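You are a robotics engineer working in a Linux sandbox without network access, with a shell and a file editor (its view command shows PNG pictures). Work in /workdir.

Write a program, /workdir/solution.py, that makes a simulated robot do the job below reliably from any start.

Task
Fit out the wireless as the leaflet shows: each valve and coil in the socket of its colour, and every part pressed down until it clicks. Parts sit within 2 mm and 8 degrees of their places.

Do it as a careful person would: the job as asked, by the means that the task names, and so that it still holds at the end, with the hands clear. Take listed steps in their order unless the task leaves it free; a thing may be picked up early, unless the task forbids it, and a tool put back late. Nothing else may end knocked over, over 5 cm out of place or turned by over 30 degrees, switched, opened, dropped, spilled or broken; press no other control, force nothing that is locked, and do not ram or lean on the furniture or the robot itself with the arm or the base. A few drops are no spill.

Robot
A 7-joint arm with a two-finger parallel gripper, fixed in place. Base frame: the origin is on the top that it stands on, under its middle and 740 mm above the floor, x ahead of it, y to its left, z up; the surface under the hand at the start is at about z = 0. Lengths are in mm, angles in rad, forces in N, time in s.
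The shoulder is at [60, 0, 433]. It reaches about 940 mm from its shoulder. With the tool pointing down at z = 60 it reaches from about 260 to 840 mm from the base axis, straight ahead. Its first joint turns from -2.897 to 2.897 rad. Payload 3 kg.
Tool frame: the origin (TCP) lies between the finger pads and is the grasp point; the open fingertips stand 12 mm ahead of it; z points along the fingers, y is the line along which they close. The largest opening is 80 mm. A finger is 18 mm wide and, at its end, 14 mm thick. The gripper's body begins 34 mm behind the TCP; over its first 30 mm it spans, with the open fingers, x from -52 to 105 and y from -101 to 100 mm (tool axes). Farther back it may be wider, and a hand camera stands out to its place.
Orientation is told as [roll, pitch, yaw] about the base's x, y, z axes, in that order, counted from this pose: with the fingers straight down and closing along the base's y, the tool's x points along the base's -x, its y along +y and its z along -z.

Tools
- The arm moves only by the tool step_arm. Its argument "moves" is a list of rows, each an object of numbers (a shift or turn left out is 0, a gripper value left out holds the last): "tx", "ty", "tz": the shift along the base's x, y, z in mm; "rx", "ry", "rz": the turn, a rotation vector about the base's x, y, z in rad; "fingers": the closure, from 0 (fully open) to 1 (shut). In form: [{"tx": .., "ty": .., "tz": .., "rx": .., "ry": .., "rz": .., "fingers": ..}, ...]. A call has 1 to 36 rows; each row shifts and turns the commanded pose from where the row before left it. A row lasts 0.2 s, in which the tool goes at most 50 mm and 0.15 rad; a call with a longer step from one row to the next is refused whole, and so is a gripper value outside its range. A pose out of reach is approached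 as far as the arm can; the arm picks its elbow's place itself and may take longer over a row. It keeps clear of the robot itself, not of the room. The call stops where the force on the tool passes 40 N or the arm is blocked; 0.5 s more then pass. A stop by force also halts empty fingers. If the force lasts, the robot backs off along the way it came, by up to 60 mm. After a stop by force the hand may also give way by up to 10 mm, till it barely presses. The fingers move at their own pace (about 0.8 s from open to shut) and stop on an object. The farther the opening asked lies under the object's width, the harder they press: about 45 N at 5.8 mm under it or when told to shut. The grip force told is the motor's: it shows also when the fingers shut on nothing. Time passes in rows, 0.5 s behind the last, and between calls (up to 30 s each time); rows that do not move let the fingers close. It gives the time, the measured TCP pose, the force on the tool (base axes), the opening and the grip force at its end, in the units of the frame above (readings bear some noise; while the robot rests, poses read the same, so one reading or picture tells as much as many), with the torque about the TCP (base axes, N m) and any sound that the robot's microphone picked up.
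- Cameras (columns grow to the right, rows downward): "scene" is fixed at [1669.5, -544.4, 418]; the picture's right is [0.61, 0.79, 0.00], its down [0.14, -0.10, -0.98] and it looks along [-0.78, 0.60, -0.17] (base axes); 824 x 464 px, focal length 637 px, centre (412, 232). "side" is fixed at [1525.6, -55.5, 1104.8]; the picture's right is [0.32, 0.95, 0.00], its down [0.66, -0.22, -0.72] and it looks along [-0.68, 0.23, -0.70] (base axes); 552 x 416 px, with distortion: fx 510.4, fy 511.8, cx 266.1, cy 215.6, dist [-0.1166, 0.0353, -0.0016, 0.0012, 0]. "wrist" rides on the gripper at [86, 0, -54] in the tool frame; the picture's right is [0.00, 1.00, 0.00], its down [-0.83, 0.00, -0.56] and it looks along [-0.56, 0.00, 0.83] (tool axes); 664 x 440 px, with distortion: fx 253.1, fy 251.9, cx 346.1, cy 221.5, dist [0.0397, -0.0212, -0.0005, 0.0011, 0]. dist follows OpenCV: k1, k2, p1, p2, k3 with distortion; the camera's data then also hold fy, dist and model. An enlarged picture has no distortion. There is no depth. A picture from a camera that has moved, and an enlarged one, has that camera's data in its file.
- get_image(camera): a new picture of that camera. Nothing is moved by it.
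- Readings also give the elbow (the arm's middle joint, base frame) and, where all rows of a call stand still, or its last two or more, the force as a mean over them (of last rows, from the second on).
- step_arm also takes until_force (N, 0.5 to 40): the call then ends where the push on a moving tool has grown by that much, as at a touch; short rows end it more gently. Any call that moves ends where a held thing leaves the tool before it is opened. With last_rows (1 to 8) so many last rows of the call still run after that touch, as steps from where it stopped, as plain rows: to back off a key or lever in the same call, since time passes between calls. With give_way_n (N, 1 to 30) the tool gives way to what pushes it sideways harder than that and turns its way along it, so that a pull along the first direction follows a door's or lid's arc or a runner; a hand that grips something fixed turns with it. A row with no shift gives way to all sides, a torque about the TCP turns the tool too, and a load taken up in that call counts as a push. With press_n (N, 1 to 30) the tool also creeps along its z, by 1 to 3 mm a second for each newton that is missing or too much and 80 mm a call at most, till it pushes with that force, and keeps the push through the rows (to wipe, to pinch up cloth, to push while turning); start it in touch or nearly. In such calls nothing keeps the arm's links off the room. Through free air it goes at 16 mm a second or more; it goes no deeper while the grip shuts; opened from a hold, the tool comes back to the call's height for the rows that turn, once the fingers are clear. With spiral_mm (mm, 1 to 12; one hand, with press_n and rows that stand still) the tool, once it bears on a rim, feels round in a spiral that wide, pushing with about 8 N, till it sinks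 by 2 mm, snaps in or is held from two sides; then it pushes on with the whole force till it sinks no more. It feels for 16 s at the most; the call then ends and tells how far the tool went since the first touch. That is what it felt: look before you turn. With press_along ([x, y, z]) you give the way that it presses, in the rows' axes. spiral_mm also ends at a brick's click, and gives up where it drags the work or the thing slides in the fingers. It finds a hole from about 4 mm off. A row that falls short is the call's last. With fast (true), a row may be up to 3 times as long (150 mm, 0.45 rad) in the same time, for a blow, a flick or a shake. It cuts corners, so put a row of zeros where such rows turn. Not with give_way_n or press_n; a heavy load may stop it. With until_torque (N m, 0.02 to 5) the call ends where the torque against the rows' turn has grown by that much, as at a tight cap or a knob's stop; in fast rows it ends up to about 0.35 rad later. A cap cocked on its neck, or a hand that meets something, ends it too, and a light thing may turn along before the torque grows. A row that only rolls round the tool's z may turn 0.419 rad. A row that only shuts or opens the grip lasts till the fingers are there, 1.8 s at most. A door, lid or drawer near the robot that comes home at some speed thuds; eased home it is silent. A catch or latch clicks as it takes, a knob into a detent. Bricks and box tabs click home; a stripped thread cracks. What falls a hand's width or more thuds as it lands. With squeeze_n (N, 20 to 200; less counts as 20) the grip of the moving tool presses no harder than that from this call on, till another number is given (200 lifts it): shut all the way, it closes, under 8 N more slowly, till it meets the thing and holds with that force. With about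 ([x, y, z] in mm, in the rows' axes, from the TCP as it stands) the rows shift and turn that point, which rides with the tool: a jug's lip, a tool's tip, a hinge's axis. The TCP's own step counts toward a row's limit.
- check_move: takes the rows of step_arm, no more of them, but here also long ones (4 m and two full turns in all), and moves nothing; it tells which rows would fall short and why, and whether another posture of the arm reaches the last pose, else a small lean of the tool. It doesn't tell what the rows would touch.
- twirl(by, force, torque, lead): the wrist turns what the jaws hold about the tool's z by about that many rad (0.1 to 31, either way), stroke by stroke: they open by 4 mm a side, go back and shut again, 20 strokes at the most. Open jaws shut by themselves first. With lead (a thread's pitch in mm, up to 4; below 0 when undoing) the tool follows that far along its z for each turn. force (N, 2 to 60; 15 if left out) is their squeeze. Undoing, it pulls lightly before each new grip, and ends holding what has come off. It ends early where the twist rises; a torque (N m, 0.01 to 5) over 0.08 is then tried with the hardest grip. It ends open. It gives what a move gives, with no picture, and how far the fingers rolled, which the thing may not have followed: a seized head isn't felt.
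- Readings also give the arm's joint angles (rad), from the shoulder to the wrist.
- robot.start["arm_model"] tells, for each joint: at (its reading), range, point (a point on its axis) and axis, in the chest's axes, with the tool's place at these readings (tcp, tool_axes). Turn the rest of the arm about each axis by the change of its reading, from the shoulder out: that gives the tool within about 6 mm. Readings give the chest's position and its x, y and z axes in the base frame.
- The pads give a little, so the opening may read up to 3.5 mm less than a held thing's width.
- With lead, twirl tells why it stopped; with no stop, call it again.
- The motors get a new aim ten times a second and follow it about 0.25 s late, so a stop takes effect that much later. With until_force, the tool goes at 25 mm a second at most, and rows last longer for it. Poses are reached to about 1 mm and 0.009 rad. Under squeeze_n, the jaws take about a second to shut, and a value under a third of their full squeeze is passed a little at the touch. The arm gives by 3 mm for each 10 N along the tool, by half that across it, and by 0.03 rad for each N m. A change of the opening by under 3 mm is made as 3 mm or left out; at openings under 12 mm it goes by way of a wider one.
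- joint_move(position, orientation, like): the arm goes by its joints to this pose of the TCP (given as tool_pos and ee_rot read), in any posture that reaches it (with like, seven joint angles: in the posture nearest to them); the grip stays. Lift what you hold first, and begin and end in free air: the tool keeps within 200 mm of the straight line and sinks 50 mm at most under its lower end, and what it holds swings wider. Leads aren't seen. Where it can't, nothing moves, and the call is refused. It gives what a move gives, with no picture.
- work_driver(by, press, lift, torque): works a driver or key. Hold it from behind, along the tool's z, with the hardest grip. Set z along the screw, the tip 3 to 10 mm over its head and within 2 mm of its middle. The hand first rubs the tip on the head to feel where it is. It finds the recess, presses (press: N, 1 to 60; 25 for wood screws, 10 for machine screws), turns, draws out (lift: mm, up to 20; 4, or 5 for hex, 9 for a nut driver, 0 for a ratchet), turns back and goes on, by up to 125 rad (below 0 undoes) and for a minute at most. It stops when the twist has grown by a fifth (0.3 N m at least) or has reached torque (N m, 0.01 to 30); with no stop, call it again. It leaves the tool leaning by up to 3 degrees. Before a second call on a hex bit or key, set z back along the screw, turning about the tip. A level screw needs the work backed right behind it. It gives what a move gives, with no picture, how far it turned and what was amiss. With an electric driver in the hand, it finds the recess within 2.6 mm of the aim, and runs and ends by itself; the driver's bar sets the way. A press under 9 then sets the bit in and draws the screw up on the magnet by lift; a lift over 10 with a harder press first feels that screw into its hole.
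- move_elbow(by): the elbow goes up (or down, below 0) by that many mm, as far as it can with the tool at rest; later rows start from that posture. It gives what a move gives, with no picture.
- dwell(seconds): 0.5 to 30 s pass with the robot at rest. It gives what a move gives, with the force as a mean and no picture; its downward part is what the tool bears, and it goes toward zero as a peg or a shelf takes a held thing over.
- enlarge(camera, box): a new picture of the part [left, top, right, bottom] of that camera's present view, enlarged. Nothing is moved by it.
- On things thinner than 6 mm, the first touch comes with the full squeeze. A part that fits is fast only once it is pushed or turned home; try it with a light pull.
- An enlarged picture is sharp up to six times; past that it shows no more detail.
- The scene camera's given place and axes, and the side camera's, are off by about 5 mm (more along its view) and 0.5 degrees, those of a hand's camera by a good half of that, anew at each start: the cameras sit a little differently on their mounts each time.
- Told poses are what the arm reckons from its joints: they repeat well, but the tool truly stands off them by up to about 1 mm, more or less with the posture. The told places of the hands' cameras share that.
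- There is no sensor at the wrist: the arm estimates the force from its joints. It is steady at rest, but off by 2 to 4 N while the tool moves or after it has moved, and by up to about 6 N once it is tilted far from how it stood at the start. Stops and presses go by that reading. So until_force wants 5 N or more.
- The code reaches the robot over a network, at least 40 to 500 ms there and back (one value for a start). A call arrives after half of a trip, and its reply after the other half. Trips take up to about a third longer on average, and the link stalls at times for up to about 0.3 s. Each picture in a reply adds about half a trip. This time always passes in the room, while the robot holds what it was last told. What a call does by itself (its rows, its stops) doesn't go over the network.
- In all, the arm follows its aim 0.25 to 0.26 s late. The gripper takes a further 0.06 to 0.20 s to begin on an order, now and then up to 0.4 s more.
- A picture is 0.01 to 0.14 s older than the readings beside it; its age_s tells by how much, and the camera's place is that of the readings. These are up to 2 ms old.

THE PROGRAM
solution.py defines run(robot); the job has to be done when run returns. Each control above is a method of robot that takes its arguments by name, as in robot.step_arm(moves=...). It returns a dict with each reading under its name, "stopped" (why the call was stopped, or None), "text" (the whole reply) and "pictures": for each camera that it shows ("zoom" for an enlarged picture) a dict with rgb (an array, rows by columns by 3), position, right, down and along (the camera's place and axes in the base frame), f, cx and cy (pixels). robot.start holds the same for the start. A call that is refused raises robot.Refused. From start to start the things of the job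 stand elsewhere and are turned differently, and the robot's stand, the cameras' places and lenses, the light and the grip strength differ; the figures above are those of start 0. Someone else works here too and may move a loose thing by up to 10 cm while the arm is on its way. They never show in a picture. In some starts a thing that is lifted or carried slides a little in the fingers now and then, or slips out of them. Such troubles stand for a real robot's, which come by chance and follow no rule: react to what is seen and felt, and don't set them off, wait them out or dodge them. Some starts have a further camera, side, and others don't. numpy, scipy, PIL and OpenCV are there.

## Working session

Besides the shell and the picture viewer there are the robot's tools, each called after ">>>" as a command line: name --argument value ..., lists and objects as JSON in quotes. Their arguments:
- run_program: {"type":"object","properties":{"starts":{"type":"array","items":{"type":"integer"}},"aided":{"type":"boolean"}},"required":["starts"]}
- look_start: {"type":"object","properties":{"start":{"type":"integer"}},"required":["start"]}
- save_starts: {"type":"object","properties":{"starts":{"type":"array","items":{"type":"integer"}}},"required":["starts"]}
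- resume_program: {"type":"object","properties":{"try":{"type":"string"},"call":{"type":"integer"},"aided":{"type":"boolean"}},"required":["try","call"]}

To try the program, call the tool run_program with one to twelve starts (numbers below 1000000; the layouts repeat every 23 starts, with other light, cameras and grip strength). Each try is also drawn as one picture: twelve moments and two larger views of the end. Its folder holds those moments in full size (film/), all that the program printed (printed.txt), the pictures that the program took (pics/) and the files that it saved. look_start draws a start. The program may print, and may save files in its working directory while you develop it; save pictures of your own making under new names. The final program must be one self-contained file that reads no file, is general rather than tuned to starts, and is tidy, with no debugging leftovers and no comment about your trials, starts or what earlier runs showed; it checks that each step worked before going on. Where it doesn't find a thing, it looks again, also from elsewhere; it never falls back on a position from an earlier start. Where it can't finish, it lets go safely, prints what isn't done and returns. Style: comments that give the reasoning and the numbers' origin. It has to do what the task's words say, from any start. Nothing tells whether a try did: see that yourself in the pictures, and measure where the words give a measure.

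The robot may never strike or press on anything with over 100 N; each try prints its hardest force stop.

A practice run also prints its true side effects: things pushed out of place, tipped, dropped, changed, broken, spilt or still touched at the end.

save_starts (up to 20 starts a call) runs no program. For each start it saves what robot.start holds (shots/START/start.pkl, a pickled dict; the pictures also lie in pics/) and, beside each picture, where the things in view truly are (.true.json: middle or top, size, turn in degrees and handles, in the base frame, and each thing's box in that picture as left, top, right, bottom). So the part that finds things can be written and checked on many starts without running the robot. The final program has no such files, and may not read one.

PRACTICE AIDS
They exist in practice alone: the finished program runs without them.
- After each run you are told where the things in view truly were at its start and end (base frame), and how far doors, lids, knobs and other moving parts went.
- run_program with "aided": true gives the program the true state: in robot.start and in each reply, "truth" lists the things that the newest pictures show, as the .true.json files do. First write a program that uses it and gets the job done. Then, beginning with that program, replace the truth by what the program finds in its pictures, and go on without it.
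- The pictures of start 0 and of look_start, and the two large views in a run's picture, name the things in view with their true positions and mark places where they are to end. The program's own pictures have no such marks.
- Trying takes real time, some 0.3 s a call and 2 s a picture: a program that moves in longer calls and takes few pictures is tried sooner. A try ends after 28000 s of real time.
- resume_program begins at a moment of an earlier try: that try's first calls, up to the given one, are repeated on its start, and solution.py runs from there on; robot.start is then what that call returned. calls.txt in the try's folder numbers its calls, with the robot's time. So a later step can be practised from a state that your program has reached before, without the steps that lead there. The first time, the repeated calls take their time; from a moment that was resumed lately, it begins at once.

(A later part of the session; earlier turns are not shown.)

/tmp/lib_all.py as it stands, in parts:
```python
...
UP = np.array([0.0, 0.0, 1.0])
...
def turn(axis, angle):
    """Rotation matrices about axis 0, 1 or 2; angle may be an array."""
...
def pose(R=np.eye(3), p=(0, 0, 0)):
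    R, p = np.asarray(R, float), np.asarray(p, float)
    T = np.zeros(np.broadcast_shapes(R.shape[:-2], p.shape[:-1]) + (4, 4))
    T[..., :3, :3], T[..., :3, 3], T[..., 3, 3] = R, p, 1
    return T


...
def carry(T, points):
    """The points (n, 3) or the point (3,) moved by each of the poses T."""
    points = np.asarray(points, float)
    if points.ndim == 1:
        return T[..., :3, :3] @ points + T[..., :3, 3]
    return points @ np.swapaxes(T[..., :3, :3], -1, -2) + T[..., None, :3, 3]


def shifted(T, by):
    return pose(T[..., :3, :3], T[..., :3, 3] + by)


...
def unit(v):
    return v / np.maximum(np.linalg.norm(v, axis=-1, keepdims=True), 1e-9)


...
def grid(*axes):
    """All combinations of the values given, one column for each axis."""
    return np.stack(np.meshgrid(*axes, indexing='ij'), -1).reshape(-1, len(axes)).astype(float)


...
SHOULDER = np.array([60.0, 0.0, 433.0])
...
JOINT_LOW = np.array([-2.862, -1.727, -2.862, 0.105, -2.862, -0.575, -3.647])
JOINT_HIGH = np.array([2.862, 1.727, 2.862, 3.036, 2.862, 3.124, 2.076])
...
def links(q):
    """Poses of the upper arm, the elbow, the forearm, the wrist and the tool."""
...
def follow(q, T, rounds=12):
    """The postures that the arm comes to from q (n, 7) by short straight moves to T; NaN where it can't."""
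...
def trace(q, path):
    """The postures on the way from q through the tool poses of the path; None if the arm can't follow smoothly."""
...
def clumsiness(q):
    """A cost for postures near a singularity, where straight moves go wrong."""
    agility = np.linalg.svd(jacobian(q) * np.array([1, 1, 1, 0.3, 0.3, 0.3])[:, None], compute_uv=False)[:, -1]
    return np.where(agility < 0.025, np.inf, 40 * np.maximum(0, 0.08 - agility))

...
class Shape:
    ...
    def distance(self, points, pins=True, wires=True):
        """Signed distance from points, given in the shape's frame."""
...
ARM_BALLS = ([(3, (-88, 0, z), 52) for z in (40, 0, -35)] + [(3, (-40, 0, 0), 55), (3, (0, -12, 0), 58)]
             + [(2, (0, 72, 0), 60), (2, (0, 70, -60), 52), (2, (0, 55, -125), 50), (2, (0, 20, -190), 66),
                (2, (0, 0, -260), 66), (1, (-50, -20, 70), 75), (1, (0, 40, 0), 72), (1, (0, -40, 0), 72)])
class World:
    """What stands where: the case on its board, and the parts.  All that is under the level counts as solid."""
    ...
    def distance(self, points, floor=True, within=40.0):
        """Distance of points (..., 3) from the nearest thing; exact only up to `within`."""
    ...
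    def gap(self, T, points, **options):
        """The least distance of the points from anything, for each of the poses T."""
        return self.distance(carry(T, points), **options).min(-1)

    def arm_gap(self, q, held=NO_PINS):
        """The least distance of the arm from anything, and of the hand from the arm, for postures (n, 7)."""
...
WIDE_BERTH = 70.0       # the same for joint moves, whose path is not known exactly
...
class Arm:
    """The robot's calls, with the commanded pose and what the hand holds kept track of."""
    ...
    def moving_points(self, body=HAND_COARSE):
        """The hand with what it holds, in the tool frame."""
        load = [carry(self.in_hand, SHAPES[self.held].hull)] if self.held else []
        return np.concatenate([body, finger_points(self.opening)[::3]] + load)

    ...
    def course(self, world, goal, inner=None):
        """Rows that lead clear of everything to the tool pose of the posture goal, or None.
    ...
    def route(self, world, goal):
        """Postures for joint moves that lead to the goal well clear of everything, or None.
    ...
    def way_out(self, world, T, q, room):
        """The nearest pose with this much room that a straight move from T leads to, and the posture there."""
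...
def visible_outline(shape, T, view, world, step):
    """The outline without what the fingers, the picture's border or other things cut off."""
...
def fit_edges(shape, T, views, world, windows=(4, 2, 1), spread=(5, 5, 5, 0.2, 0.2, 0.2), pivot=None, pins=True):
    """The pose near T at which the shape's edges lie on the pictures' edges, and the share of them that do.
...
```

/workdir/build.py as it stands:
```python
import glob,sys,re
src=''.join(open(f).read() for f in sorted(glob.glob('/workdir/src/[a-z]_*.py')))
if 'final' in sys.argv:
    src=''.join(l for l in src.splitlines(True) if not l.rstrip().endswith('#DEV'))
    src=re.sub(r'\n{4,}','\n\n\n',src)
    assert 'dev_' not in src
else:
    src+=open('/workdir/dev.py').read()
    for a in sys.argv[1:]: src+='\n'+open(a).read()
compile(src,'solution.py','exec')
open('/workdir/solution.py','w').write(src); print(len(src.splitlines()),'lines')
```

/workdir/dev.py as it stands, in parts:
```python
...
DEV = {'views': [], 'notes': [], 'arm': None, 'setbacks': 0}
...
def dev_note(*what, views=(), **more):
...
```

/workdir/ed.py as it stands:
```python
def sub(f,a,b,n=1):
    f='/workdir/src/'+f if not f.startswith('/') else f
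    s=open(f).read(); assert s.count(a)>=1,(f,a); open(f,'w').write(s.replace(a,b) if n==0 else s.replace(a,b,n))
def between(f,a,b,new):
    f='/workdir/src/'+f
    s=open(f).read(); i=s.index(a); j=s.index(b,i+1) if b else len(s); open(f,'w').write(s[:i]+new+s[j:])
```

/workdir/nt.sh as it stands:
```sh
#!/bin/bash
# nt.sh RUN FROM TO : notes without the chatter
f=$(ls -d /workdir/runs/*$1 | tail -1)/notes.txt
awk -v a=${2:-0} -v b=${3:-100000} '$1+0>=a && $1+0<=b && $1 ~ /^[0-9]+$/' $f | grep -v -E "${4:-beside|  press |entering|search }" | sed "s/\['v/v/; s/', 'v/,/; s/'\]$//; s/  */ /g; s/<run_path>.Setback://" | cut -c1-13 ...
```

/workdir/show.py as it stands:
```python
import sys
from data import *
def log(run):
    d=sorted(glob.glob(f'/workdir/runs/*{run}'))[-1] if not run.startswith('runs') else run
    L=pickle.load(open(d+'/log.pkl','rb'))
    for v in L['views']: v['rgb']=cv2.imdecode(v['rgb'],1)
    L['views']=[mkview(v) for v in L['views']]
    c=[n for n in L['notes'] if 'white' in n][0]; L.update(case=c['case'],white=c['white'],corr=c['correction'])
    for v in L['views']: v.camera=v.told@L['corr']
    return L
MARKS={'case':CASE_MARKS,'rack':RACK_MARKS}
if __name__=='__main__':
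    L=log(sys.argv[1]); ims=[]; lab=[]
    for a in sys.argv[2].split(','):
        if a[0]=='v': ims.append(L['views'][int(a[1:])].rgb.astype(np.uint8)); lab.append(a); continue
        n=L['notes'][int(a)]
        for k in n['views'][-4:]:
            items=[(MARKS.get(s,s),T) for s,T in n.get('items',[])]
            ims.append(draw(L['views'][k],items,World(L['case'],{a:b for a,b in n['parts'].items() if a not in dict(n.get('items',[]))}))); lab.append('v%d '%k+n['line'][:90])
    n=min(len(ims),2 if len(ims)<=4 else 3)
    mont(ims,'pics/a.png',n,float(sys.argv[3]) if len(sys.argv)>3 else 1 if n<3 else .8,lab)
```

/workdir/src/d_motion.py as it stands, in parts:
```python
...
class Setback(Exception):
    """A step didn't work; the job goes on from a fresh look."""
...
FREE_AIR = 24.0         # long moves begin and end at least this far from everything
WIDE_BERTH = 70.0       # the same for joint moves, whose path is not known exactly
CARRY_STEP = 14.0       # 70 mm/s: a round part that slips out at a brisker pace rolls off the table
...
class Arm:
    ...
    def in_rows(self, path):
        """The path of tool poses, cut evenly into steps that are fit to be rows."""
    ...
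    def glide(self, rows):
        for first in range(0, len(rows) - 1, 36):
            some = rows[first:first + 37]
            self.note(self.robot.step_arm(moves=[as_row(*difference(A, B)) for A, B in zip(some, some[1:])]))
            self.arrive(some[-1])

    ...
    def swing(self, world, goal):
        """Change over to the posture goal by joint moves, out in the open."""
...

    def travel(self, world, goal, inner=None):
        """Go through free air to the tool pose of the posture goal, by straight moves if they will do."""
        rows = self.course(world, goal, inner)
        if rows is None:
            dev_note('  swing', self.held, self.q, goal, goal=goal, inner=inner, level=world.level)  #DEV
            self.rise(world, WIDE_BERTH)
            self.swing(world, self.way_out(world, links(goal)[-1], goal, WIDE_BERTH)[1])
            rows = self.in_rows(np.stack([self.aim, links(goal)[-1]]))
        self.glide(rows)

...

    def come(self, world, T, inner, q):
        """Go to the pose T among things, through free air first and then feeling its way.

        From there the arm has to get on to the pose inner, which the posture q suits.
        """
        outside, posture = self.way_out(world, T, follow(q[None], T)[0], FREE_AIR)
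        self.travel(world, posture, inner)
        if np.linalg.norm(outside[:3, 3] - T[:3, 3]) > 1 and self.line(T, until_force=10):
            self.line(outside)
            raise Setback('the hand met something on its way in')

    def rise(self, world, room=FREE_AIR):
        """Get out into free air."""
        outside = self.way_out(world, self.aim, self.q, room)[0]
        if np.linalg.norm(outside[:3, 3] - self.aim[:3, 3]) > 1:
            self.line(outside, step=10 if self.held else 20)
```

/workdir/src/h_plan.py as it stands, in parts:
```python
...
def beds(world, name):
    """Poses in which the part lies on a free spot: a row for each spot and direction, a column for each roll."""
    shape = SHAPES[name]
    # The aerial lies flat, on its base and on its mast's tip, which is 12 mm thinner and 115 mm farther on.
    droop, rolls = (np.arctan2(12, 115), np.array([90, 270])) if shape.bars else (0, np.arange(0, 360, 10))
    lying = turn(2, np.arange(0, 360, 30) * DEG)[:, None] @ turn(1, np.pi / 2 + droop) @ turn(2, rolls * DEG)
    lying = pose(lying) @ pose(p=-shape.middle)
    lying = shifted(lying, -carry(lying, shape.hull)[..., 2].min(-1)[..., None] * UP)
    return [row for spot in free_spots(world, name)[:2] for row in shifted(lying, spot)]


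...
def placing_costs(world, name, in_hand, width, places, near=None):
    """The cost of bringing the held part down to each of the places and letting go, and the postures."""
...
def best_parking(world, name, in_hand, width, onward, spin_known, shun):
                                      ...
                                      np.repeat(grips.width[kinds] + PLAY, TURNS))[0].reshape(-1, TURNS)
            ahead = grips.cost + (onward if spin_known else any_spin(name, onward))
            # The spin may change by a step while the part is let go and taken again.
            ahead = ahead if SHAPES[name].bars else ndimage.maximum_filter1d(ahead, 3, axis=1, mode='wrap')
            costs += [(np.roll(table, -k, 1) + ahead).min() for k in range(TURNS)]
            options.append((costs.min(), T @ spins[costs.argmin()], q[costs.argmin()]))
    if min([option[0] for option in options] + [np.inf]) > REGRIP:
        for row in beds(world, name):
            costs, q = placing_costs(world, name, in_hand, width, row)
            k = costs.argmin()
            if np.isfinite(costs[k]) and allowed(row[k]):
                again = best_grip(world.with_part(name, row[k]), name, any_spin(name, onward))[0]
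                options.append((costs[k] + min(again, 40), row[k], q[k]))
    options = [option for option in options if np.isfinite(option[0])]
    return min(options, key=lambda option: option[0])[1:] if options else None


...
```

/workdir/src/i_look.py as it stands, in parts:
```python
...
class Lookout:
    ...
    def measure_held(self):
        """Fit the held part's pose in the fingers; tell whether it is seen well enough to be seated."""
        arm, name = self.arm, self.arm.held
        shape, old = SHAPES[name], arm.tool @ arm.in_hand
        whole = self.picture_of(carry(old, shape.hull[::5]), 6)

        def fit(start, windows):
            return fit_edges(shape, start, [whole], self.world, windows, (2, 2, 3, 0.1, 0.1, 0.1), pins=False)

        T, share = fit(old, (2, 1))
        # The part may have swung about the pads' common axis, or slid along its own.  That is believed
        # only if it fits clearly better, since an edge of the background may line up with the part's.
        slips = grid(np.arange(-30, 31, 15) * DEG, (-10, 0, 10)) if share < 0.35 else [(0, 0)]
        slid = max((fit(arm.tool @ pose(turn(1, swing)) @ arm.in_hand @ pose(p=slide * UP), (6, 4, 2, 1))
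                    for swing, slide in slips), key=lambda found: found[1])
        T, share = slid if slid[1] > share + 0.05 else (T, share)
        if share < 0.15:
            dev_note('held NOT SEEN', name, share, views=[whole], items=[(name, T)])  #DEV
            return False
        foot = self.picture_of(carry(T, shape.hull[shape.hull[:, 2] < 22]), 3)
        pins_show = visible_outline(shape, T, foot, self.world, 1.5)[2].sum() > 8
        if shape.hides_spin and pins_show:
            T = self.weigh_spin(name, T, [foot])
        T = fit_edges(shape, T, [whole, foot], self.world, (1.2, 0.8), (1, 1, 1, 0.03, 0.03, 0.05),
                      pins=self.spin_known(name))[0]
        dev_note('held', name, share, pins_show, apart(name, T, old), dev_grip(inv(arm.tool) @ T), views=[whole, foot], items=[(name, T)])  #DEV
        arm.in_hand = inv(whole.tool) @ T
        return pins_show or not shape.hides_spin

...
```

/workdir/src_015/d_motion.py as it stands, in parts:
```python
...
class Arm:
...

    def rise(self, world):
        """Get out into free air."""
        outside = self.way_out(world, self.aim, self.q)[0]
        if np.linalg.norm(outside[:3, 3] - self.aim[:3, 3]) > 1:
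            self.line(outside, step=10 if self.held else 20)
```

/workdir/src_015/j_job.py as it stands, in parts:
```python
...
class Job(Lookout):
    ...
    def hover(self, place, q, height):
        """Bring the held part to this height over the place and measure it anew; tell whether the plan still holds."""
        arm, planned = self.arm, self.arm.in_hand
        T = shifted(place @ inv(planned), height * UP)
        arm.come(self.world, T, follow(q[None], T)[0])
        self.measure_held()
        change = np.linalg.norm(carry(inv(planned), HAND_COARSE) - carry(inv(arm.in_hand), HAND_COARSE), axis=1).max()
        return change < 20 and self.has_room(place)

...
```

>>> run_program --starts '[5,6,12]' --aided true

```text
start 5: the program ran to its end; ended at 779 s after 492 calls; force stops 0; side effects: none; picture: runs/017_start5/film.png
truly, at the start (base frame, mm): grey radio valve middle [284.0, 261.0, 26.0], turned 91.0 degrees; gold radio valve middle [637.0, 106.0, 19.0], turned -174.0 degrees; red radio valve middle [640.0, 205.0, 60.0], turned 0.0 degrees; green tuning coil middle [569.0, 117.0, 21.0], turned -64.0 degrees; blue tuning coil middle [347.0, 78.0, 19.0], turned -100.0 degrees; frame aerial middle [755.0, 290.0, 27.0], turned 160.0 degrees; screening can middle [263.0, 395.0, 36.0], turned 152.0 degrees; tuning knob middle [173.0, 269.0, 24.0], turned -107.0 degrees
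truly, at the end (base frame, mm): grey radio valve middle [382.0, 414.0, 109.0], turned -180.0 degrees; gold radio valve middle [452.0, 413.0, 116.0], turned -90.0 degrees; red radio valve middle [519.0, 414.0, 116.0], turned 89.0 degrees; green tuning coil middle [382.0, 335.0, 104.0], turned -180.0 degrees; blue tuning coil middle [452.0, 335.0, 110.0], turned 180.0 degrees; frame aerial middle [585.0, 413.0, 142.0], turned 179.0 degrees; screening can middle [382.0, 413.0, 115.0], turned -142.0 degrees; tuning knob middle [550.0, 335.0, 82.0], turned 82.0 degrees; wireless case middle [480.0, 375.0, 46.0], turned 0.0 degrees; beige work board middle [480.0, 310.0, 12.0], turned 0.0 degrees
Setback: no place to set the aerial down
Setback: no place to set the aerial down
All parts are seated and have clicked.
seated 8 setbacks 2 sim 779 real 1045 cpu 150 views 139

start 6: the program ran to its end; ended at 785 s after 522 calls; force stops 1, the hardest at 40 N; side effects: none; picture: runs/017_start6/film.png
truly, at the start (base frame, mm): grey radio valve middle [346.0, 265.0, 26.0], turned -84.0 degrees; gold radio valve middle [455.0, 437.0, 19.0], turned 58.0 degrees; red radio valve middle [326.0, 711.0, 29.0], turned 155.0 degrees; green tuning coil middle [432.0, 560.0, 20.0], turned -56.0 degrees; blue tuning coil middle [437.0, 487.0, 19.0], turned -83.0 degrees; frame aerial middle [260.0, 725.0, 86.0], turned 90.0 degrees; screening can middle [265.0, 293.0, 36.0], turned 127.0 degrees; tuning knob middle [145.0, 281.0, 24.0], turned 112.0 degrees; wireless case middle [175.0, 480.0, 46.0], turned 90.0 degrees; beige work board middle [240.0, 480.0, 12.0], turned 90.0 degrees
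truly, at the end (base frame, mm): grey radio valve middle [137.0, 382.0, 109.0], turned -1.0 degrees; gold radio valve middle [137.0, 452.0, 116.0], turned 179.0 degrees; red radio valve middle [137.0, 518.0, 116.0], turned 90.0 degrees; green tuning coil middle [215.0, 382.0, 104.0], turned -90.0 degrees; blue tuning coil middle [215.0, 452.0, 110.0], turned 90.0 degrees; frame aerial middle [137.0, 585.0, 142.0], turned -90.0 degrees; screening can middle [137.0, 382.0, 115.0], turned -18.0 degrees; tuning knob middle [215.0, 550.0, 82.0], turned -80.0 degrees; wireless case middle [175.0, 480.0, 46.0], turned 90.0 degrees; beige work board middle [240.0, 480.0, 12.0], turned 90.0 degrees
Setback: the can is not where it was
All parts are seated and have clicked.
seated 8 setbacks 1 sim 784 real 1076 cpu 159 views 126

start 12: the program ran to its end; ended at 864 s after 423 calls; force stops 0; side effects: none; picture: runs/017_start12/film.png
truly, at the start (base frame, mm): grey radio valve middle [538.0, 77.0, 19.0], turned -87.0 degrees; gold radio valve middle [525.0, 14.0, 19.0], turned -2.0 degrees; red radio valve middle [626.0, 279.0, 60.0], turned 45.0 degrees; green tuning coil middle [618.0, 160.0, 23.0], turned -91.0 degrees; blue tuning coil middle [685.0, 301.0, 29.0], turned -158.0 degrees; frame aerial middle [653.0, 442.0, 22.0], turned -129.0 degrees; screening can middle [293.0, 28.0, 36.0], turned 123.0 degrees; tuning knob middle [247.0, 136.0, 24.0], turned -41.0 degrees; beige work board middle [438.0, 240.0, 12.0], turned 45.0 degrees
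truly, at the end (base frame, mm): grey radio valve middle [297.0, 244.0, 109.0], turned 45.0 degrees; gold radio valve middle [346.0, 294.0, 116.0], turned -45.0 degrees; red radio valve middle [393.0, 340.0, 116.0], turned 135.0 degrees; green tuning coil middle [352.0, 189.0, 104.0], turned 45.0 degrees; blue tuning coil middle [401.0, 238.0, 110.0], turned 45.0 degrees; frame aerial middle [440.0, 388.0, 142.0], turned -134.0 degrees; screening can middle [297.0, 244.0, 115.0], turned 0.0 degrees; tuning knob middle [256.0, 142.0, 24.0], turned -41.0 degrees; wireless case middle [393.0, 286.0, 46.0], turned 45.0 degrees; beige work board middle [439.0, 240.0, 12.0], turned 45.0 degrees
Setback: no free way for the arm
Setback: no place to look from
Setback: no place to look from
Setback: no place to look from
Setback: no place to look from
Setback: no place to look from
Setback: no place to look from
Setback: no place to look from
Setback: no place to look from
Not fitted: knob
"solution.py", line 2379, in work
    dev_setback()  #DEV
    ~~~~~~~~~~~^^
  File "solution.py", line 2428, in dev_setback
    raise RuntimeError('too many setbacks')
RuntimeError: too many setbacks

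seated 7 setbacks 9 sim 864 real 1224 cpu 194 views 109
```

```bash
cd /workdir; for r in 017_start5 017_start6 017_start12; do echo == $r; grep -c swing runs/$r/notes.txt; grep -B4 -A1 "SETBACK" runs/$r/notes.txt | grep -v "beside\|  spin" | cut -c1-170 | head -32; done
```

```text
== 017_start5
2
142 t413   at grip [0.31 1.07 1.08] [-0. -0.  0.] [-0.2  0.6  0.4] 
143 t415   gripped 30.60 32.00 [0.6 1.  0.1] 30.10 
144 t418 held aerial 0.54 True 59.39 h15 a118 t-14 ['v63', 'v64']
145 t418   seat costs inf 
146 t418 !! SETBACK <run_path>.Setback: no place to set the aerial down 
147 t420 held aerial 0.52 True 2.38 h15 a119 t-15 ['v65', 'v66']
--
155 t450   at grip [0.19 1.45 0.55] [-0. -0. -0.] [ 0.6 -0.2  1. ] 
156 t451   gripped 30.60 32.00 [ 0.6 -0.4  0.8] 30.00 
157 t453 held aerial 0.35 True 0.80 h11 a90 t-19 ['v76', 'v77']
158 t453   seat costs inf 
159 t453 !! SETBACK <run_path>.Setback: no place to set the aerial down 
160 t453 held aerial 0.50 True 58.30 h16 a118 t-13 ['v78', 'v79']
== 017_start6
5
70 t236 grip can 4.04 h64 a80 t80 51.00 
71 t243   swing None [0.19 0.92 0.44 1.81 0.2  1.45 1.41] [ 1.31  0.46 -0.18  2.58  2.35  0.2   1.31] 
72 t251 before can 71.00 0.38 2.24 34.41 [-1.51  1.63 -4.83] 5.32 ['v35']
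73 t251 !! SETBACK <run_path>.Setback: the can is not where it was 
74 t253 == next can [] 
== 017_start12
40
223 t773 held knob 0.94 False 0.80 h22 a-0 t130 ['v99', 'v100']
224 t773   seat costs inf 
225 t773 park knob [-400. -310.    0.] [0. 0. 1.] 
226 t773   swing knob [-0.1   0.51  0.34  2.75 -2.1   0.19  1.6 ] [-0.74  0.63  0.01  2.54 -0.12 -0.01 -0.43] 
227 t773 !! SETBACK <run_path>.Setback: no free way for the arm 
228 t773 held knob 0.93 False 0.31 h22 a-1 t130 ['v101', 'v102']
--
241 t807   swing None [-0.11  0.53  0.35  2.75 -2.11  0.2   1.61] [-0.22  0.44  0.26  2.58  0.68  0.87  1.49] 
242 t810   swing None [-0.1   0.49  0.34  2.77 -2.08  0.18  1.58] [-0.06  0.36  0.24  2.61  0.21  0.85 -1.27] 
243 t810   swing None [-0.1   0.49  0.34  2.77 -2.08  0.18  1.58] [ 0.58  0.3   0.59  2.62 -0.49  1.02  1.49] 
244 t810   swing None [-0.1   0.49  0.34  2.77 -2.08  0.18  1.58] [ 0.95  0.2   0.09  2.64 -0.16  0.87  1.61] 
245 t810 !! SETBACK <run_path>.Setback: no place to look from 
246 t814 == next knob [] 
247 t816   swing None [-0.1   0.48  0.34  2.77 -2.07  0.18  1.58] [-0.22  0.44  0.26  2.58  0.68  0.87  1.49] 
248 t816   swing None [-0.1   0.48  0.34  2.77 -2.07  0.18  1.58] [-0.06  0.36  0.24  2.61  0.21  0.85 -1.27] 
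249 t816   swing None [-0.1   0.48  0.34  2.77 -2.07  0.18  1.58] [ 0.58  0.3   0.59  2.62 -0.49  1.02  1.49] 
250 t816   swing None [-0.1   0.48  0.34  2.77 -2.07  0.18  1.58] [ 0.95  0.2   0.09  2.64 -0.16  0.87  1.61] 
251 t816 !! SETBACK <run_path>.Setback: no place to look from 
252 t822 == next knob [] 
253 t823   swing None [-0.1   0.48  0.34  2.77 -2.07  0.18  1.58] [-0.22  0.44  0.26  2.58  0.68  0.87  1.49] 
254 t823   swing None [-0.1   0.48  0.34  2.77 -2.07  0.18  1.58] [-0.06  0.36  0.24  2.61  0.21  0.85 -1.27] 
255 t823   swing None [-0.1   0.48  0.34  2.77 -2.07  0.18  1.58] [ 0.58  0.3   0.59  2.62 -0.49  1.02  1.49] 
256 t823   swing None [-0.1   0.48  0.34  2.77 -2.07  0.18  1.58] [ 0.95  0.2   0.09  2.64 -0.16  0.87  1.61] 
257 t823 !! SETBACK <run_path>.Setback: no place to look from 
258 t829 == next knob [] 
259 t830   swing None [-0.1   0.48  0.34  2.77 -2.07  0.18  1.58] [-0.22  0.44  0.26  2.58  0.68  0.87  1.49] 
260 t830   swing None [-0.1   0.48  0.34  2.77 -2.07  0.18  1.58] [-0.06  0.36  0.24  2.61  0.21  0.85 -1.27] 
261 t830   swing None [-0.1   0.48  0.34  2.77 -2.07  0.18  1.58] [ 0.58  0.3   0.59  2.62 -0.49  1.02  1.49] 
262 t830   swing None [-0.1   0.48  0.34  2.77 -2.07  0.18  1.58] [ 0.95  0.2   0.09  2.64 -0.16  0.87  1.61] 
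263 t830 !! SETBACK <run_path>.Setback: no place to look from 
264 t836 == next knob [] 
265 t837   swing None [-0.1   0.48  0.34  2.77 -2.07  0.18  1.58] [-0.22  0.44  0.26  2.58  0.68  0.87  1.49] 
```

```bash
cd /workdir; ./nt.sh 017_start12 214 236 "beside"; cat > t26.py <<'E'
from show import *
import time,data
np.set_printoptions(suppress=True,precision=2,linewidth=200)
data.dev_note=lambda *a,**k:0
L=log(sys.argv[1]); n=L['notes'][int(sys.argv[2])]
W=World(L['case'],n['parts'],n['level']); arm=Arm.__new__(Arm); arm.q=n['q']; arm.aim=arm.tool=links(arm.q)[-1]
held=n['line'].split('swing ')[1].split(' [')[0]; arm.held=None if held=='None' else held; arm.in_hand=n['in_hand']; arm.opening=26 if arm.held else 80
goal=n['goal']; P=arm.moving_points()
print('tool',arm.tool[:3,3],arm.tool[:3,2],arm.tool[:3,0],'gap',W.gap(arm.tool,P),'arm',W.arm_gap(arm.q[None],arm.load),'clumsy',clumsiness(arm.q[None]))
G=links(goal)[-1]; print('goal',G[:3,3],G[:3,2],G[:3,0],W.gap(G,P),W.arm_gap(goal[None],arm.load))
T,q=arm.way_out(W,arm.aim,arm.q,WIDE_BERTH); print('out',T[:3,3],q,W.gap(T,P,within=80.),W.arm_gap(q[None],arm.load))
T2,q2=arm.way_out(W,G,goal,WIDE_BERTH); print('out2',T2[:3,3],q2,W.gap(T2,P,within=80.),W.arm_gap(q2[None],arm.load))
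fr=links(q[None]); C=np.stack([carry(fr[k],c) for k,c,_ in ARM_BALLS],1); print((W.distance(C,within=120.)-np.array([r for *_,r in ARM_BALLS])).round())
t=time.time(); print('course',arm.course(W,goal,n['inner']) is not None,time.time()-t)
arm.q=q; t=time.time(); print(arm.route(W,q2),time.time()-t)
E
python t26.py 017_start12 242
```

```text
214 t718 pressed blue coil True [ 0.16 0.56 -0.2 ] [-3.9 -1.8 5.9] 
215 t722 check blue coil 0.64 2.22 6.36 [ 0.5 0.85 -0.17] v95
216 t725 == next knob [] 
217 t736 inspect knob 1.12 38.26 0.73 0.78 v96,97
218 t736 grip knob 9.02 h22 a-0 t130 27.26 
219 t741 swing None [ 0.23 0.64 -0.47 2.61 1. 1.3 -1.13] [ 0.04 0.5 0.23 2.74 -2.23 0.14 1.77] 
220 t763 before knob 47.26 0.75 1.34 19.77 [-0.36 0.05 -0.08] 0.44 v98
221 t768 at grip [ 0.21 0.41 -0.32] [ 0. -0. -0.] [ 0.7 0.4 -0.5] 
222 t770 gripped 25.80 27.26 [ 1.1 0.1 -0.3] 33.30 
223 t773 held knob 0.94 False 0.80 h22 a-0 t130 v99,100
224 t773 seat costs inf 
225 t773 park knob [-400. -310. 0.] [0. 0. 1.] 
226 t773 swing knob [-0.1 0.51 0.34 2.75 -2.1 0.19 1.6 ] [-0.74 0.63 0.01 2.54 -0.12 -0.01 -0.43] 
227 t773 !! SETBACK  no free way for the arm 
228 t773 held knob 0.93 False 0.31 h22 a-1 t130 v101,102
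229 t773 park knob [-150. -260. 0.] [0. 0. 1.] 
230 t773 swing knob [-0.1 0.51 0.34 2.75 -2.1 0.19 1.6 ] [-0.2 0.67 0.02 2.39 -0.38 0.09 -2.24] 
231 t773 held knob 0.96 False 0.45 h21 a-1 t130 v103,104
232 t773 park knob [-275. -310. 0.] [0. 0. 1.] 
233 t773 swing knob [-0.1 0.51 0.34 2.75 -2.1 0.19 1.6 ] [-0.34 0.65 -0.02 2.45 0.26 0.07 -0.78] 
234 t773 held knob 0.97 False 0.30 h21 a-1 t130 v105,106
235 t773 park knob [-275. -310. 0.] [0. 0. 1.] 
236 t773 swing knob [-0.1 0.51 0.34 2.75 -2.1 0.19 1.6 ] [-0.35 0.65 -0.02 2.44 0.26 0.08 -0.78] 
tool [256.02 142.27  83.96] [ 0. -0. -1.] [-0.76 -0.65 -0.  ] gap 28.9619 arm [37.09] clumsy [1.16]
goal [327.19  92.64 123.89] [-0.63  0.12 -0.76] [-0.27 -0.96  0.07] 38.050133 [45.]
out [256.02 142.27  83.96] [-0.1   0.49  0.34  2.77 -2.08  0.18  1.58] 28.9619 [37.09]
out2 [327.19  92.64 219.89] [-0.08  0.05  0.28  2.65  0.26  1.12 -1.27] 69.382355 [45.]
[[37. 68. 68. 65. 62. 41. 57. 70. 54. 54. 45. 48. 48.]]
course False 0.23767423629760742
None 0.41782045364379883
```

```bash
cd /workdir; python - <<'E'
import re
for l in open('runs/017_start6/notes.txt'):
    if ' press ' in l:
        f=[float(x) for x in re.findall(r'\[([^\]]*)\]',l)[1].split()]
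        if abs(f[2])>30: print(l.strip())
E
./nt.sh 017_start5 132 175 "beside|  spin|  press|entering"; python show.py 017_start5 144,147,157,160 0.6
```

```text
136 t390 pressed red valve True [0.71 0.96 0.01] [ 0.3 -1.8 -0.4] 
137 t393 check red valve 0.47 2.30 9.72 [ 0.15 0.05 -0.5 ] v59
138 t394 == next aerial [] 
139 t405 inspect aerial 1.84 54.45 0.50 1.55 v60,61
140 t405 grip aerial 16.60 h10 a90 t-20 32.00 
141 t410 before aerial 52.00 0.41 1.35 25.07 [-0.17 0.44 -0.03] 0.67 v62
142 t413 at grip [0.31 1.07 1.08] [-0. -0. 0.] [-0.2 0.6 0.4] 
143 t415 gripped 30.60 32.00 [0.6 1. 0.1] 30.10 
144 t418 held aerial 0.54 True 59.39 h15 a118 t-14 v63,64
145 t418 seat costs inf 
146 t418 !! SETBACK  no place to set the aerial down 
147 t420 held aerial 0.52 True 2.38 h15 a119 t-15 v65,66
148 t420 held aerial 0.50 True 1.73 h15 a119 t-14 v67,68
149 t420 held aerial 0.58 True 0.27 h15 a119 t-15 v69,70
150 t420 held aerial 0.57 True 0.26 h15 a119 t-16 v71,72
151 t428 == next aerial [] 
152 t441 inspect aerial 1.94 55.05 0.49 50.37 v73,74
153 t441 grip aerial 17.06 h10 a90 t-20 32.00 
154 t446 before aerial 42.00 0.43 1.31 22.95 [-0.14 0.2 -0.18] 0.48 v75
155 t450 at grip [0.19 1.45 0.55] [-0. -0. -0.] [ 0.6 -0.2 1. ] 
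156 t451 gripped 30.60 32.00 [ 0.6 -0.4 0.8] 30.00 
157 t453 held aerial 0.35 True 0.80 h11 a90 t-19 v76,77
158 t453 seat costs inf 
159 t453 !! SETBACK  no place to set the aerial down 
160 t453 held aerial 0.50 True 58.30 h16 a118 t-13 v78,79
161 t456 held aerial 0.55 True 2.20 h16 a118 t-5 v80,81
162 t456 held aerial 0.55 True 2.12 h16 a118 t-6 v82,83
163 t456 held aerial 0.56 True 2.93 h16 a118 t-8 v84,85
164 t464 == next aerial [] 
165 t476 inspect aerial 2.01 55.00 0.50 50.57 v86,87
166 t476 grip aerial 17.29 h8 a110 t-10 32.00 
167 t481 before aerial 52.00 0.47 1.23 22.50 [-0.1 0.32 -0.34] 0.51 v88
168 t485 at grip [ 0.24 0.84 -0.22] [-0. -0. 0.] [-1.2 -1.1 2.1] 
169 t486 gripped 30.60 32.00 [-1.2 -1. 1.4] 29.80 
170 t489 held aerial 0.68 True 0.89 h10 a110 t-12 v89,90
171 t489 seat costs inf 
172 t489 park aerial [ 299.92 -371.67 17.79] [ 0. 0.99 -0.1 ] 
173 t495 held aerial 0.60 True 0.83 h10 a110 t-11 v91,92
174 t501 == next aerial [] 
175 t513 inspect aerial 1.78 53.75 0.47 0.68 v93,94
```

View /workdir/pics/a.png

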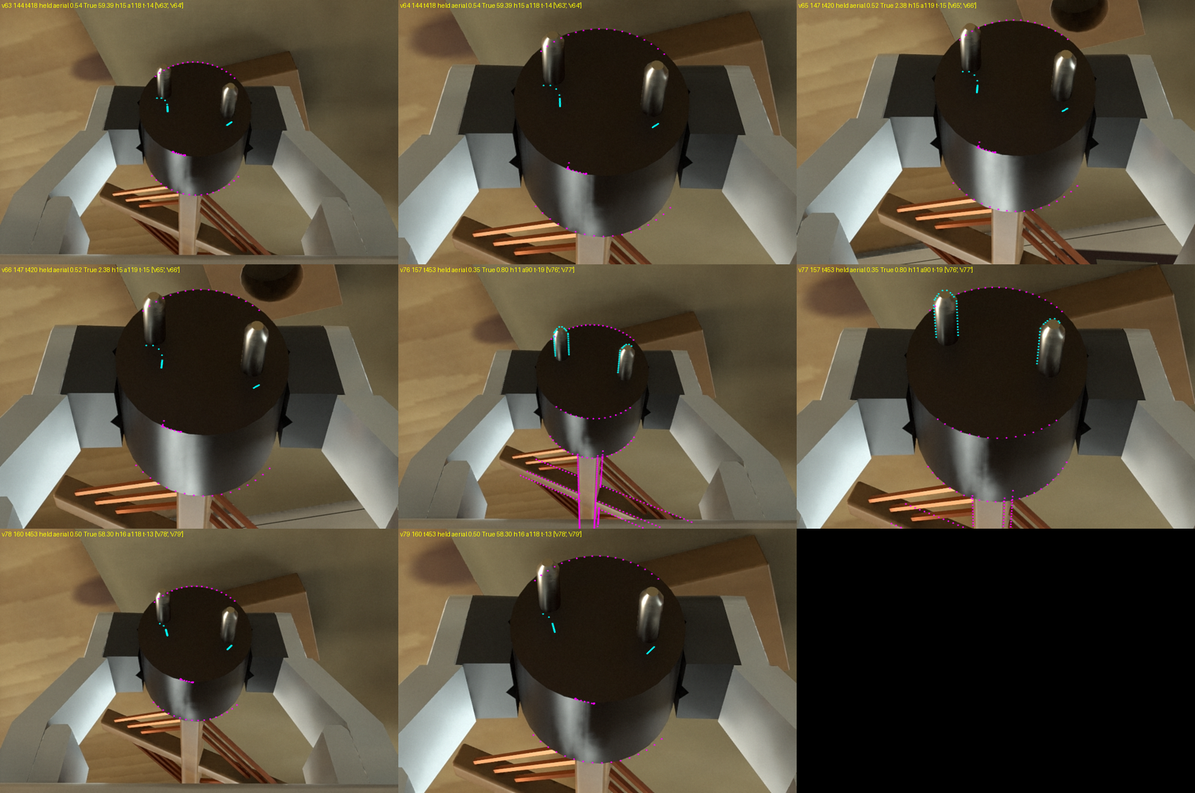

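```bash
cd /workdir; cat > /tmp/e.py <<'E'
from ed import *
sub('d_motion.py',"WIDE_BERTH = 70.0 ","WIDE_BERTH = 60.0 ")
between('d_motion.py','    def travel(self, world, goal, inner=None):','    def come(self','''    def escape(self, world, T, q):
        """Tool poses that lead from T out into the open, and the posture there.

        This is a best-first search over small shifts and turns, since the way out from between the
        robot's own column and the case may be a winding one.
        """
        points = self.moving_points()
        shifts = 22 * unit(grid(*[(-1, 0, 1)] * 3))
        turns = np.concatenate([turn(axis, (-0.13, 0.13)) for axis in range(3)])
        seen, queue, least = set(), [], None
        ways, tools, q = [[T]], T[None], q[None]
        for _ in range(120):
            gaps = np.stack([world.gap(tools, points, within=WIDE_BERTH), world.arm_gap(q, self.load)], 1)
            least = np.minimum(gaps[0] - 1, 12) if least is None else least
            lack = (np.maximum((WIDE_BERTH, 30) - gaps, 0).sum(1) + 10 * np.maximum(clumsiness(q).clip(0, 4) - 1, 0)
                    + 0.3 * np.maximum(340 - np.linalg.norm((tools[:, :3, 3] - SHOULDER)[:, :2], axis=1), 0))
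            for k in np.flatnonzero((gaps > least).all(1)):
                queue.append((lack[k] + 2 * len(ways[k]) - 0.05 * tools[k, 2, 3], lack[k], ways[k] + [tools[k]], q[k]))
            queue.sort(key=lambda entry: entry[0])
            for _, wanting, way, posture in queue:
                if wanting < 1:
                    return np.array(way), posture
            steps = []
            while queue and len(steps) < 100:
                _, _, way, posture = queue.pop(0)
                for step in [*shifted(way[-1], shifts), *pose(turns @ way[-1][:3, :3], way[-1][:3, 3])]:
                    cell = tuple(np.r_[step[:3, 3] / 16, step[:3, :3].ravel() / 0.1].round())
                    if cell not in seen:
                        seen.add(cell)
                        steps.append((way, step, posture))
            if not steps:
                break
            ways, tools, q = zip(*steps)
            q = follow(np.array(q), np.array(tools), 5)
            able = np.flatnonzero(~np.isnan(q).any(1))
            ways, tools, q = [ways[k] for k in able], np.array(tools)[able], q[able]
        raise Setback('no way out into the open')

    def travel(self, world, goal, inner=None):
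        """Go through free air to the tool pose of the posture goal, by straight moves if they will do."""
        rows = self.course(world, goal, inner)
        if rows is None:
            dev_note('  escape', self.held, self.q, goal, goal=goal, inner=inner, level=world.level)  #DEV
            self.glide(self.in_rows(self.escape(world, self.aim, self.q)[0]))
            rows = self.course(world, goal, inner)
        if rows is None:
            dev_note('  swing', self.held, self.q, goal, goal=goal, inner=inner, level=world.level)  #DEV
            way, posture = self.escape(world, links(goal)[-1], goal)
            self.swing(world, posture)
            rows = self.in_rows(way[::-1])
            if trace(self.q, rows) is None:
                raise Setback('the arm came to an unfit posture')
        self.glide(rows)

    def way_out(self, world, T, q):
        """The nearest pose in free air that a straight move from T leads to, and the posture there."""
        points, options = self.moving_points(), []
        lengths = np.arange(0, 250, 8.0)
        outward = unit((T[:3, 3] - SHOULDER) * [1, 1, 0])
        for k, way in enumerate((UP, unit(2 * UP - T[:3, 2]), unit(UP - T[:3, 2]), -T[:3, 2], unit(2 * UP + outward))):
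            path = shifted(T, lengths[:, None] * way)
            there = follow(np.tile(q, (len(path), 1)), path)
            count = np.r_[np.isnan(there).any(1), True].argmax()
            if count:
                gap = np.minimum(world.gap(path[:count], points), world.arm_gap(there[:count]) + 8)
                # Beside the robot's own column there may be no more room however high the hand goes.
                end = np.argmax(gap > min(FREE_AIR, gap.max() - 1))
                squeeze = np.maximum(min(gap[0], 4) - gap[:end + 1].min(), 0)
                options.append((squeeze + 0.5 * k + 0.3 * max(FREE_AIR - gap[end], 0), path[end], there[end]))
        if not options:
            raise Setback('no straight way out')
        return min(options, key=lambda option: option[0])[1:]

''')
sub('d_motion.py',"follow(q[None], T)[0], FREE_AIR)","follow(q[None], T)[0])")
sub('d_motion.py',"def rise(self, world, room=FREE_AIR):","def rise(self, world):")
sub('d_motion.py',"self.way_out(world, self.aim, self.q, room)[0]","self.way_out(world, self.aim, self.q)[0]")
sub('i_look.py','''        def fit(start, windows):
            return fit_edges(shape, start, [whole], self.world, windows, (2, 2, 3, 0.1, 0.1, 0.1), pins=False)

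        T, share = fit(old, (2, 1))
''','''        def fit(start, windows):
            """The pose, its share, and the length of outline on edges beyond the 15 % that chance puts there."""
            T, share = fit_edges(shape, start, [whole], self.world, windows, (2, 2, 3, 0.1, 0.1, 0.1), pins=False)
            return T, share, (share - 0.15) * (~visible_outline(shape, T, whole, self.world, 1.5)[2]).sum() * 1.5

        T, share, length = fit(old, (2, 1))
''')
sub('i_look.py','''                    for swing, slide in slips), key=lambda found: found[1])
        T, share = slid if slid[1] > share + 0.05 else (T, share)
''','''                    for swing, slide in slips), key=lambda found: found[2])
        T, share = slid[:2] if slid[2] > 1.15 * length + 5 else (T, share)
''')
sub('h_plan.py',"np.array([90, 270])) if shape.bars","np.array([70, 90, 110, 250, 270, 290])) if shape.bars")
sub('h_plan.py','''            costs, q = placing_costs(world, name, in_hand, width, row)
''','''            costs, q = placing_costs(world, name, in_hand, width, row)
            costs += 0.2 * (row[:, 2, 3] - row[:, 2, 3].min())        # what is let go aslant has yet to fall flat
''')
E
python /tmp/e.py
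cat >> dev.py <<'E'


_note = Arm.note


def _dev_reply(self, reply):
    _note(self, reply)
    if reply.get('stopped') and 'grown' not in str(reply['stopped']) and DEV['arm']:
        import re
        kind = re.sub(r'[-0-9.]+', '', str(reply['stopped']))
        DEV.setdefault('stops', []).append(kind)
        if DEV['stops'].count(kind) < 3 or '40' in str(reply['stopped']):
            dev_note('  stopped', str(reply['stopped'])[:150], traceback.extract_stack()[-3].name, traceback.extract_stack()[-4].name)


Arm.note = _dev_reply
E
cat > t26.py <<'E'
from show import *
import time,data,re
np.set_printoptions(suppress=True,precision=2,linewidth=200)
data.dev_note=lambda *a,**k:0
for run in sys.argv[1:]:
  L=log(run)
  for n in [n for n in L['notes'] if 'goal' in n][:11]:
    W=World(L['case'],n['parts'],n['level']); arm=Arm.__new__(Arm); arm.q=n['q']; arm.aim=arm.tool=links(arm.q)[-1]
    held=re.split('swing |escape ',n['line'])[1].split(' [')[0]; arm.held=None if held=='None' else held; arm.in_hand=n['in_hand']; arm.opening=26 if arm.held else 80
    goal=n['goal']; t=time.time()
    try:
        way,q=arm.escape(W,arm.aim,arm.q); print(n['line'][:22],'out',len(way),way[0][:3,3].round(),way[-1][:3,3].round(),'%.1fs'%(time.time()-t),end=' ')
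        arm.q=trace(arm.q,arm.in_rows(way))[-1]; arm.aim=way[-1]
        if arm.course(W,goal,n['inner']) is not None: print('course'); continue
        way,q=arm.escape(W,links(goal)[-1],goal); r=arm.route(W,q); print('in',len(way),'route',None if r is None else len(r),'%.1fs'%(time.time()-t))
    except Setback as e: print(e,time.time()-t)
E
python t26.py 017_start12 017_start6 017_start5
```

```text
16 t100   swing None [ out 3 [607.  97. 131.] [607.  97. 153.] 0.0s in 5 route 5 0.2s
189 t633   swing blue  out 4 [671. 336.  66.] [671. 336. 110.] 0.0s in 4 route 4 0.3s
219 t741   swing None  out 9 [270.  30. 100.] [399.  30. 163.] 0.1s in 14 route 9 0.7s
226 t773   swing knob  out 15 [256. 142.  79.] [391.  67. 145.] 0.2s Traceback (most recent call last):
  File "/workdir/t26.py", line 13, in <module>
    arm.q=trace(arm.q,arm.in_rows(way))[-1]; arm.aim=way[-1]
          ~~~~~~~~~~~~~~~~~~~~~~~~~~~~~^^^^
TypeError: 'NoneType' object is not subscriptable
```

```bash
cd /workdir; cat > /tmp/e.py <<'E'
from ed import *
sub('d_motion.py','''            gaps = np.stack([world.gap(tools, points, within=WIDE_BERTH), world.arm_gap(q, self.load)], 1)
            least = np.minimum(gaps[0] - 1, 12) if least is None else least
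            lack = (np.maximum((WIDE_BERTH, 30) - gaps, 0).sum(1) +''','''            # The room for the hand and for the arm in mm, and for the joints in hundredths of a rad.
            gaps = np.stack([world.gap(tools, points, within=WIDE_BERTH), world.arm_gap(q, self.load),
                             100 * np.minimum(q - JOINT_LOW, JOINT_HIGH - q).min(1)], 1)
            least = np.minimum(gaps[0] - 1, 12) if least is None else least
            lack = (np.maximum((WIDE_BERTH, 30, 15) - gaps, 0).sum(1) +''')
sub('d_motion.py','''            q = follow(np.array(q), np.array(tools), 5)
            able = np.flatnonzero(~np.isnan(q).any(1))
''','''            before, q = q, follow(np.array(q), np.array(tools), 5)
            able = np.flatnonzero(np.abs(q - before).max(1) < 0.25)
''')
E
python /tmp/e.py; python t26.py 017_start12 017_start6 017_start5
```

```text
16 t100   swing None [ out 3 [607.  97. 131.] [607.  97. 153.] 0.0s in 5 route 5 0.2s
189 t633   swing blue  out 4 [671. 336.  66.] [671. 336. 110.] 0.0s in 4 route 4 0.4s
219 t741   swing None  out 9 [270.  30. 100.] [399.  30. 163.] 0.1s in 13 route 6 0.7s
226 t773   swing knob  out 16 [256. 142.  79.] [397. -21. 114.] 0.2s in 5 route 5 0.6s
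230 t773   swing knob  out 16 [256. 142.  79.] [397. -21. 114.] 0.2s in 4 route 7 0.4s
233 t773   swing knob  out 16 [256. 142.  79.] [397. -21. 114.] 0.2s in 4 route 6 0.5s
236 t773   swing knob  out 16 [256. 142.  79.] [397. -21. 114.] 0.2s in 4 route 6 0.5s
239 t773   swing knob  out 16 [256. 142.  79.] [397. -21. 114.] 0.2s in 4 route 5 0.5s
241 t807   swing None  out 15 [255. 143.  76.] [405.  -1. 104.] 0.2s course
242 t810   swing None  out 14 [256. 142.  84.] [400.  23. 143.] 0.2s in 6 route 5 0.3s
243 t810   swing None  out 14 [256. 142.  84.] [400.  23. 143.] 0.2s in 6 route 10 0.5s
10 t60   swing None [  out 2 [335. 682. 315.] [335. 682. 315.] 0.0s in 4 route 6 0.4s
20 t102   swing knob [ out 9 [144. 281.  92.] [222. 297. 185.] 0.1s course
71 t243   swing None [ out 5 [362. 327. 111.] [362. 327. 177.] 0.0s in 7 route 4 0.3s
115 t368   swing None  out 2 [567. 291. 127.] [567. 291. 127.] 0.0s in 5 route 5 0.3s
275 t742   swing None  out 2 [513.  42. 123.] [513.  42. 123.] 0.0s in 4 route 3 0.2s
55 t211   swing can [  out 5 [260. 392.  75.] [229. 392. 106.] 0.0s course
74 t260   swing None [ out 2 [577.  64. 128.] [577.  64. 128.] 0.0s in 5 route 5 0.4s
```

```bash
cd /workdir; python - <<'E'
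from ed import *
sub('d_motion.py',"rows = self.in_rows(way[::-1])","rows = self.in_rows(np.concatenate([[self.aim], way[-2::-1]]))")
E
python build.py xdrop.py
```

```text
2566 lines
```

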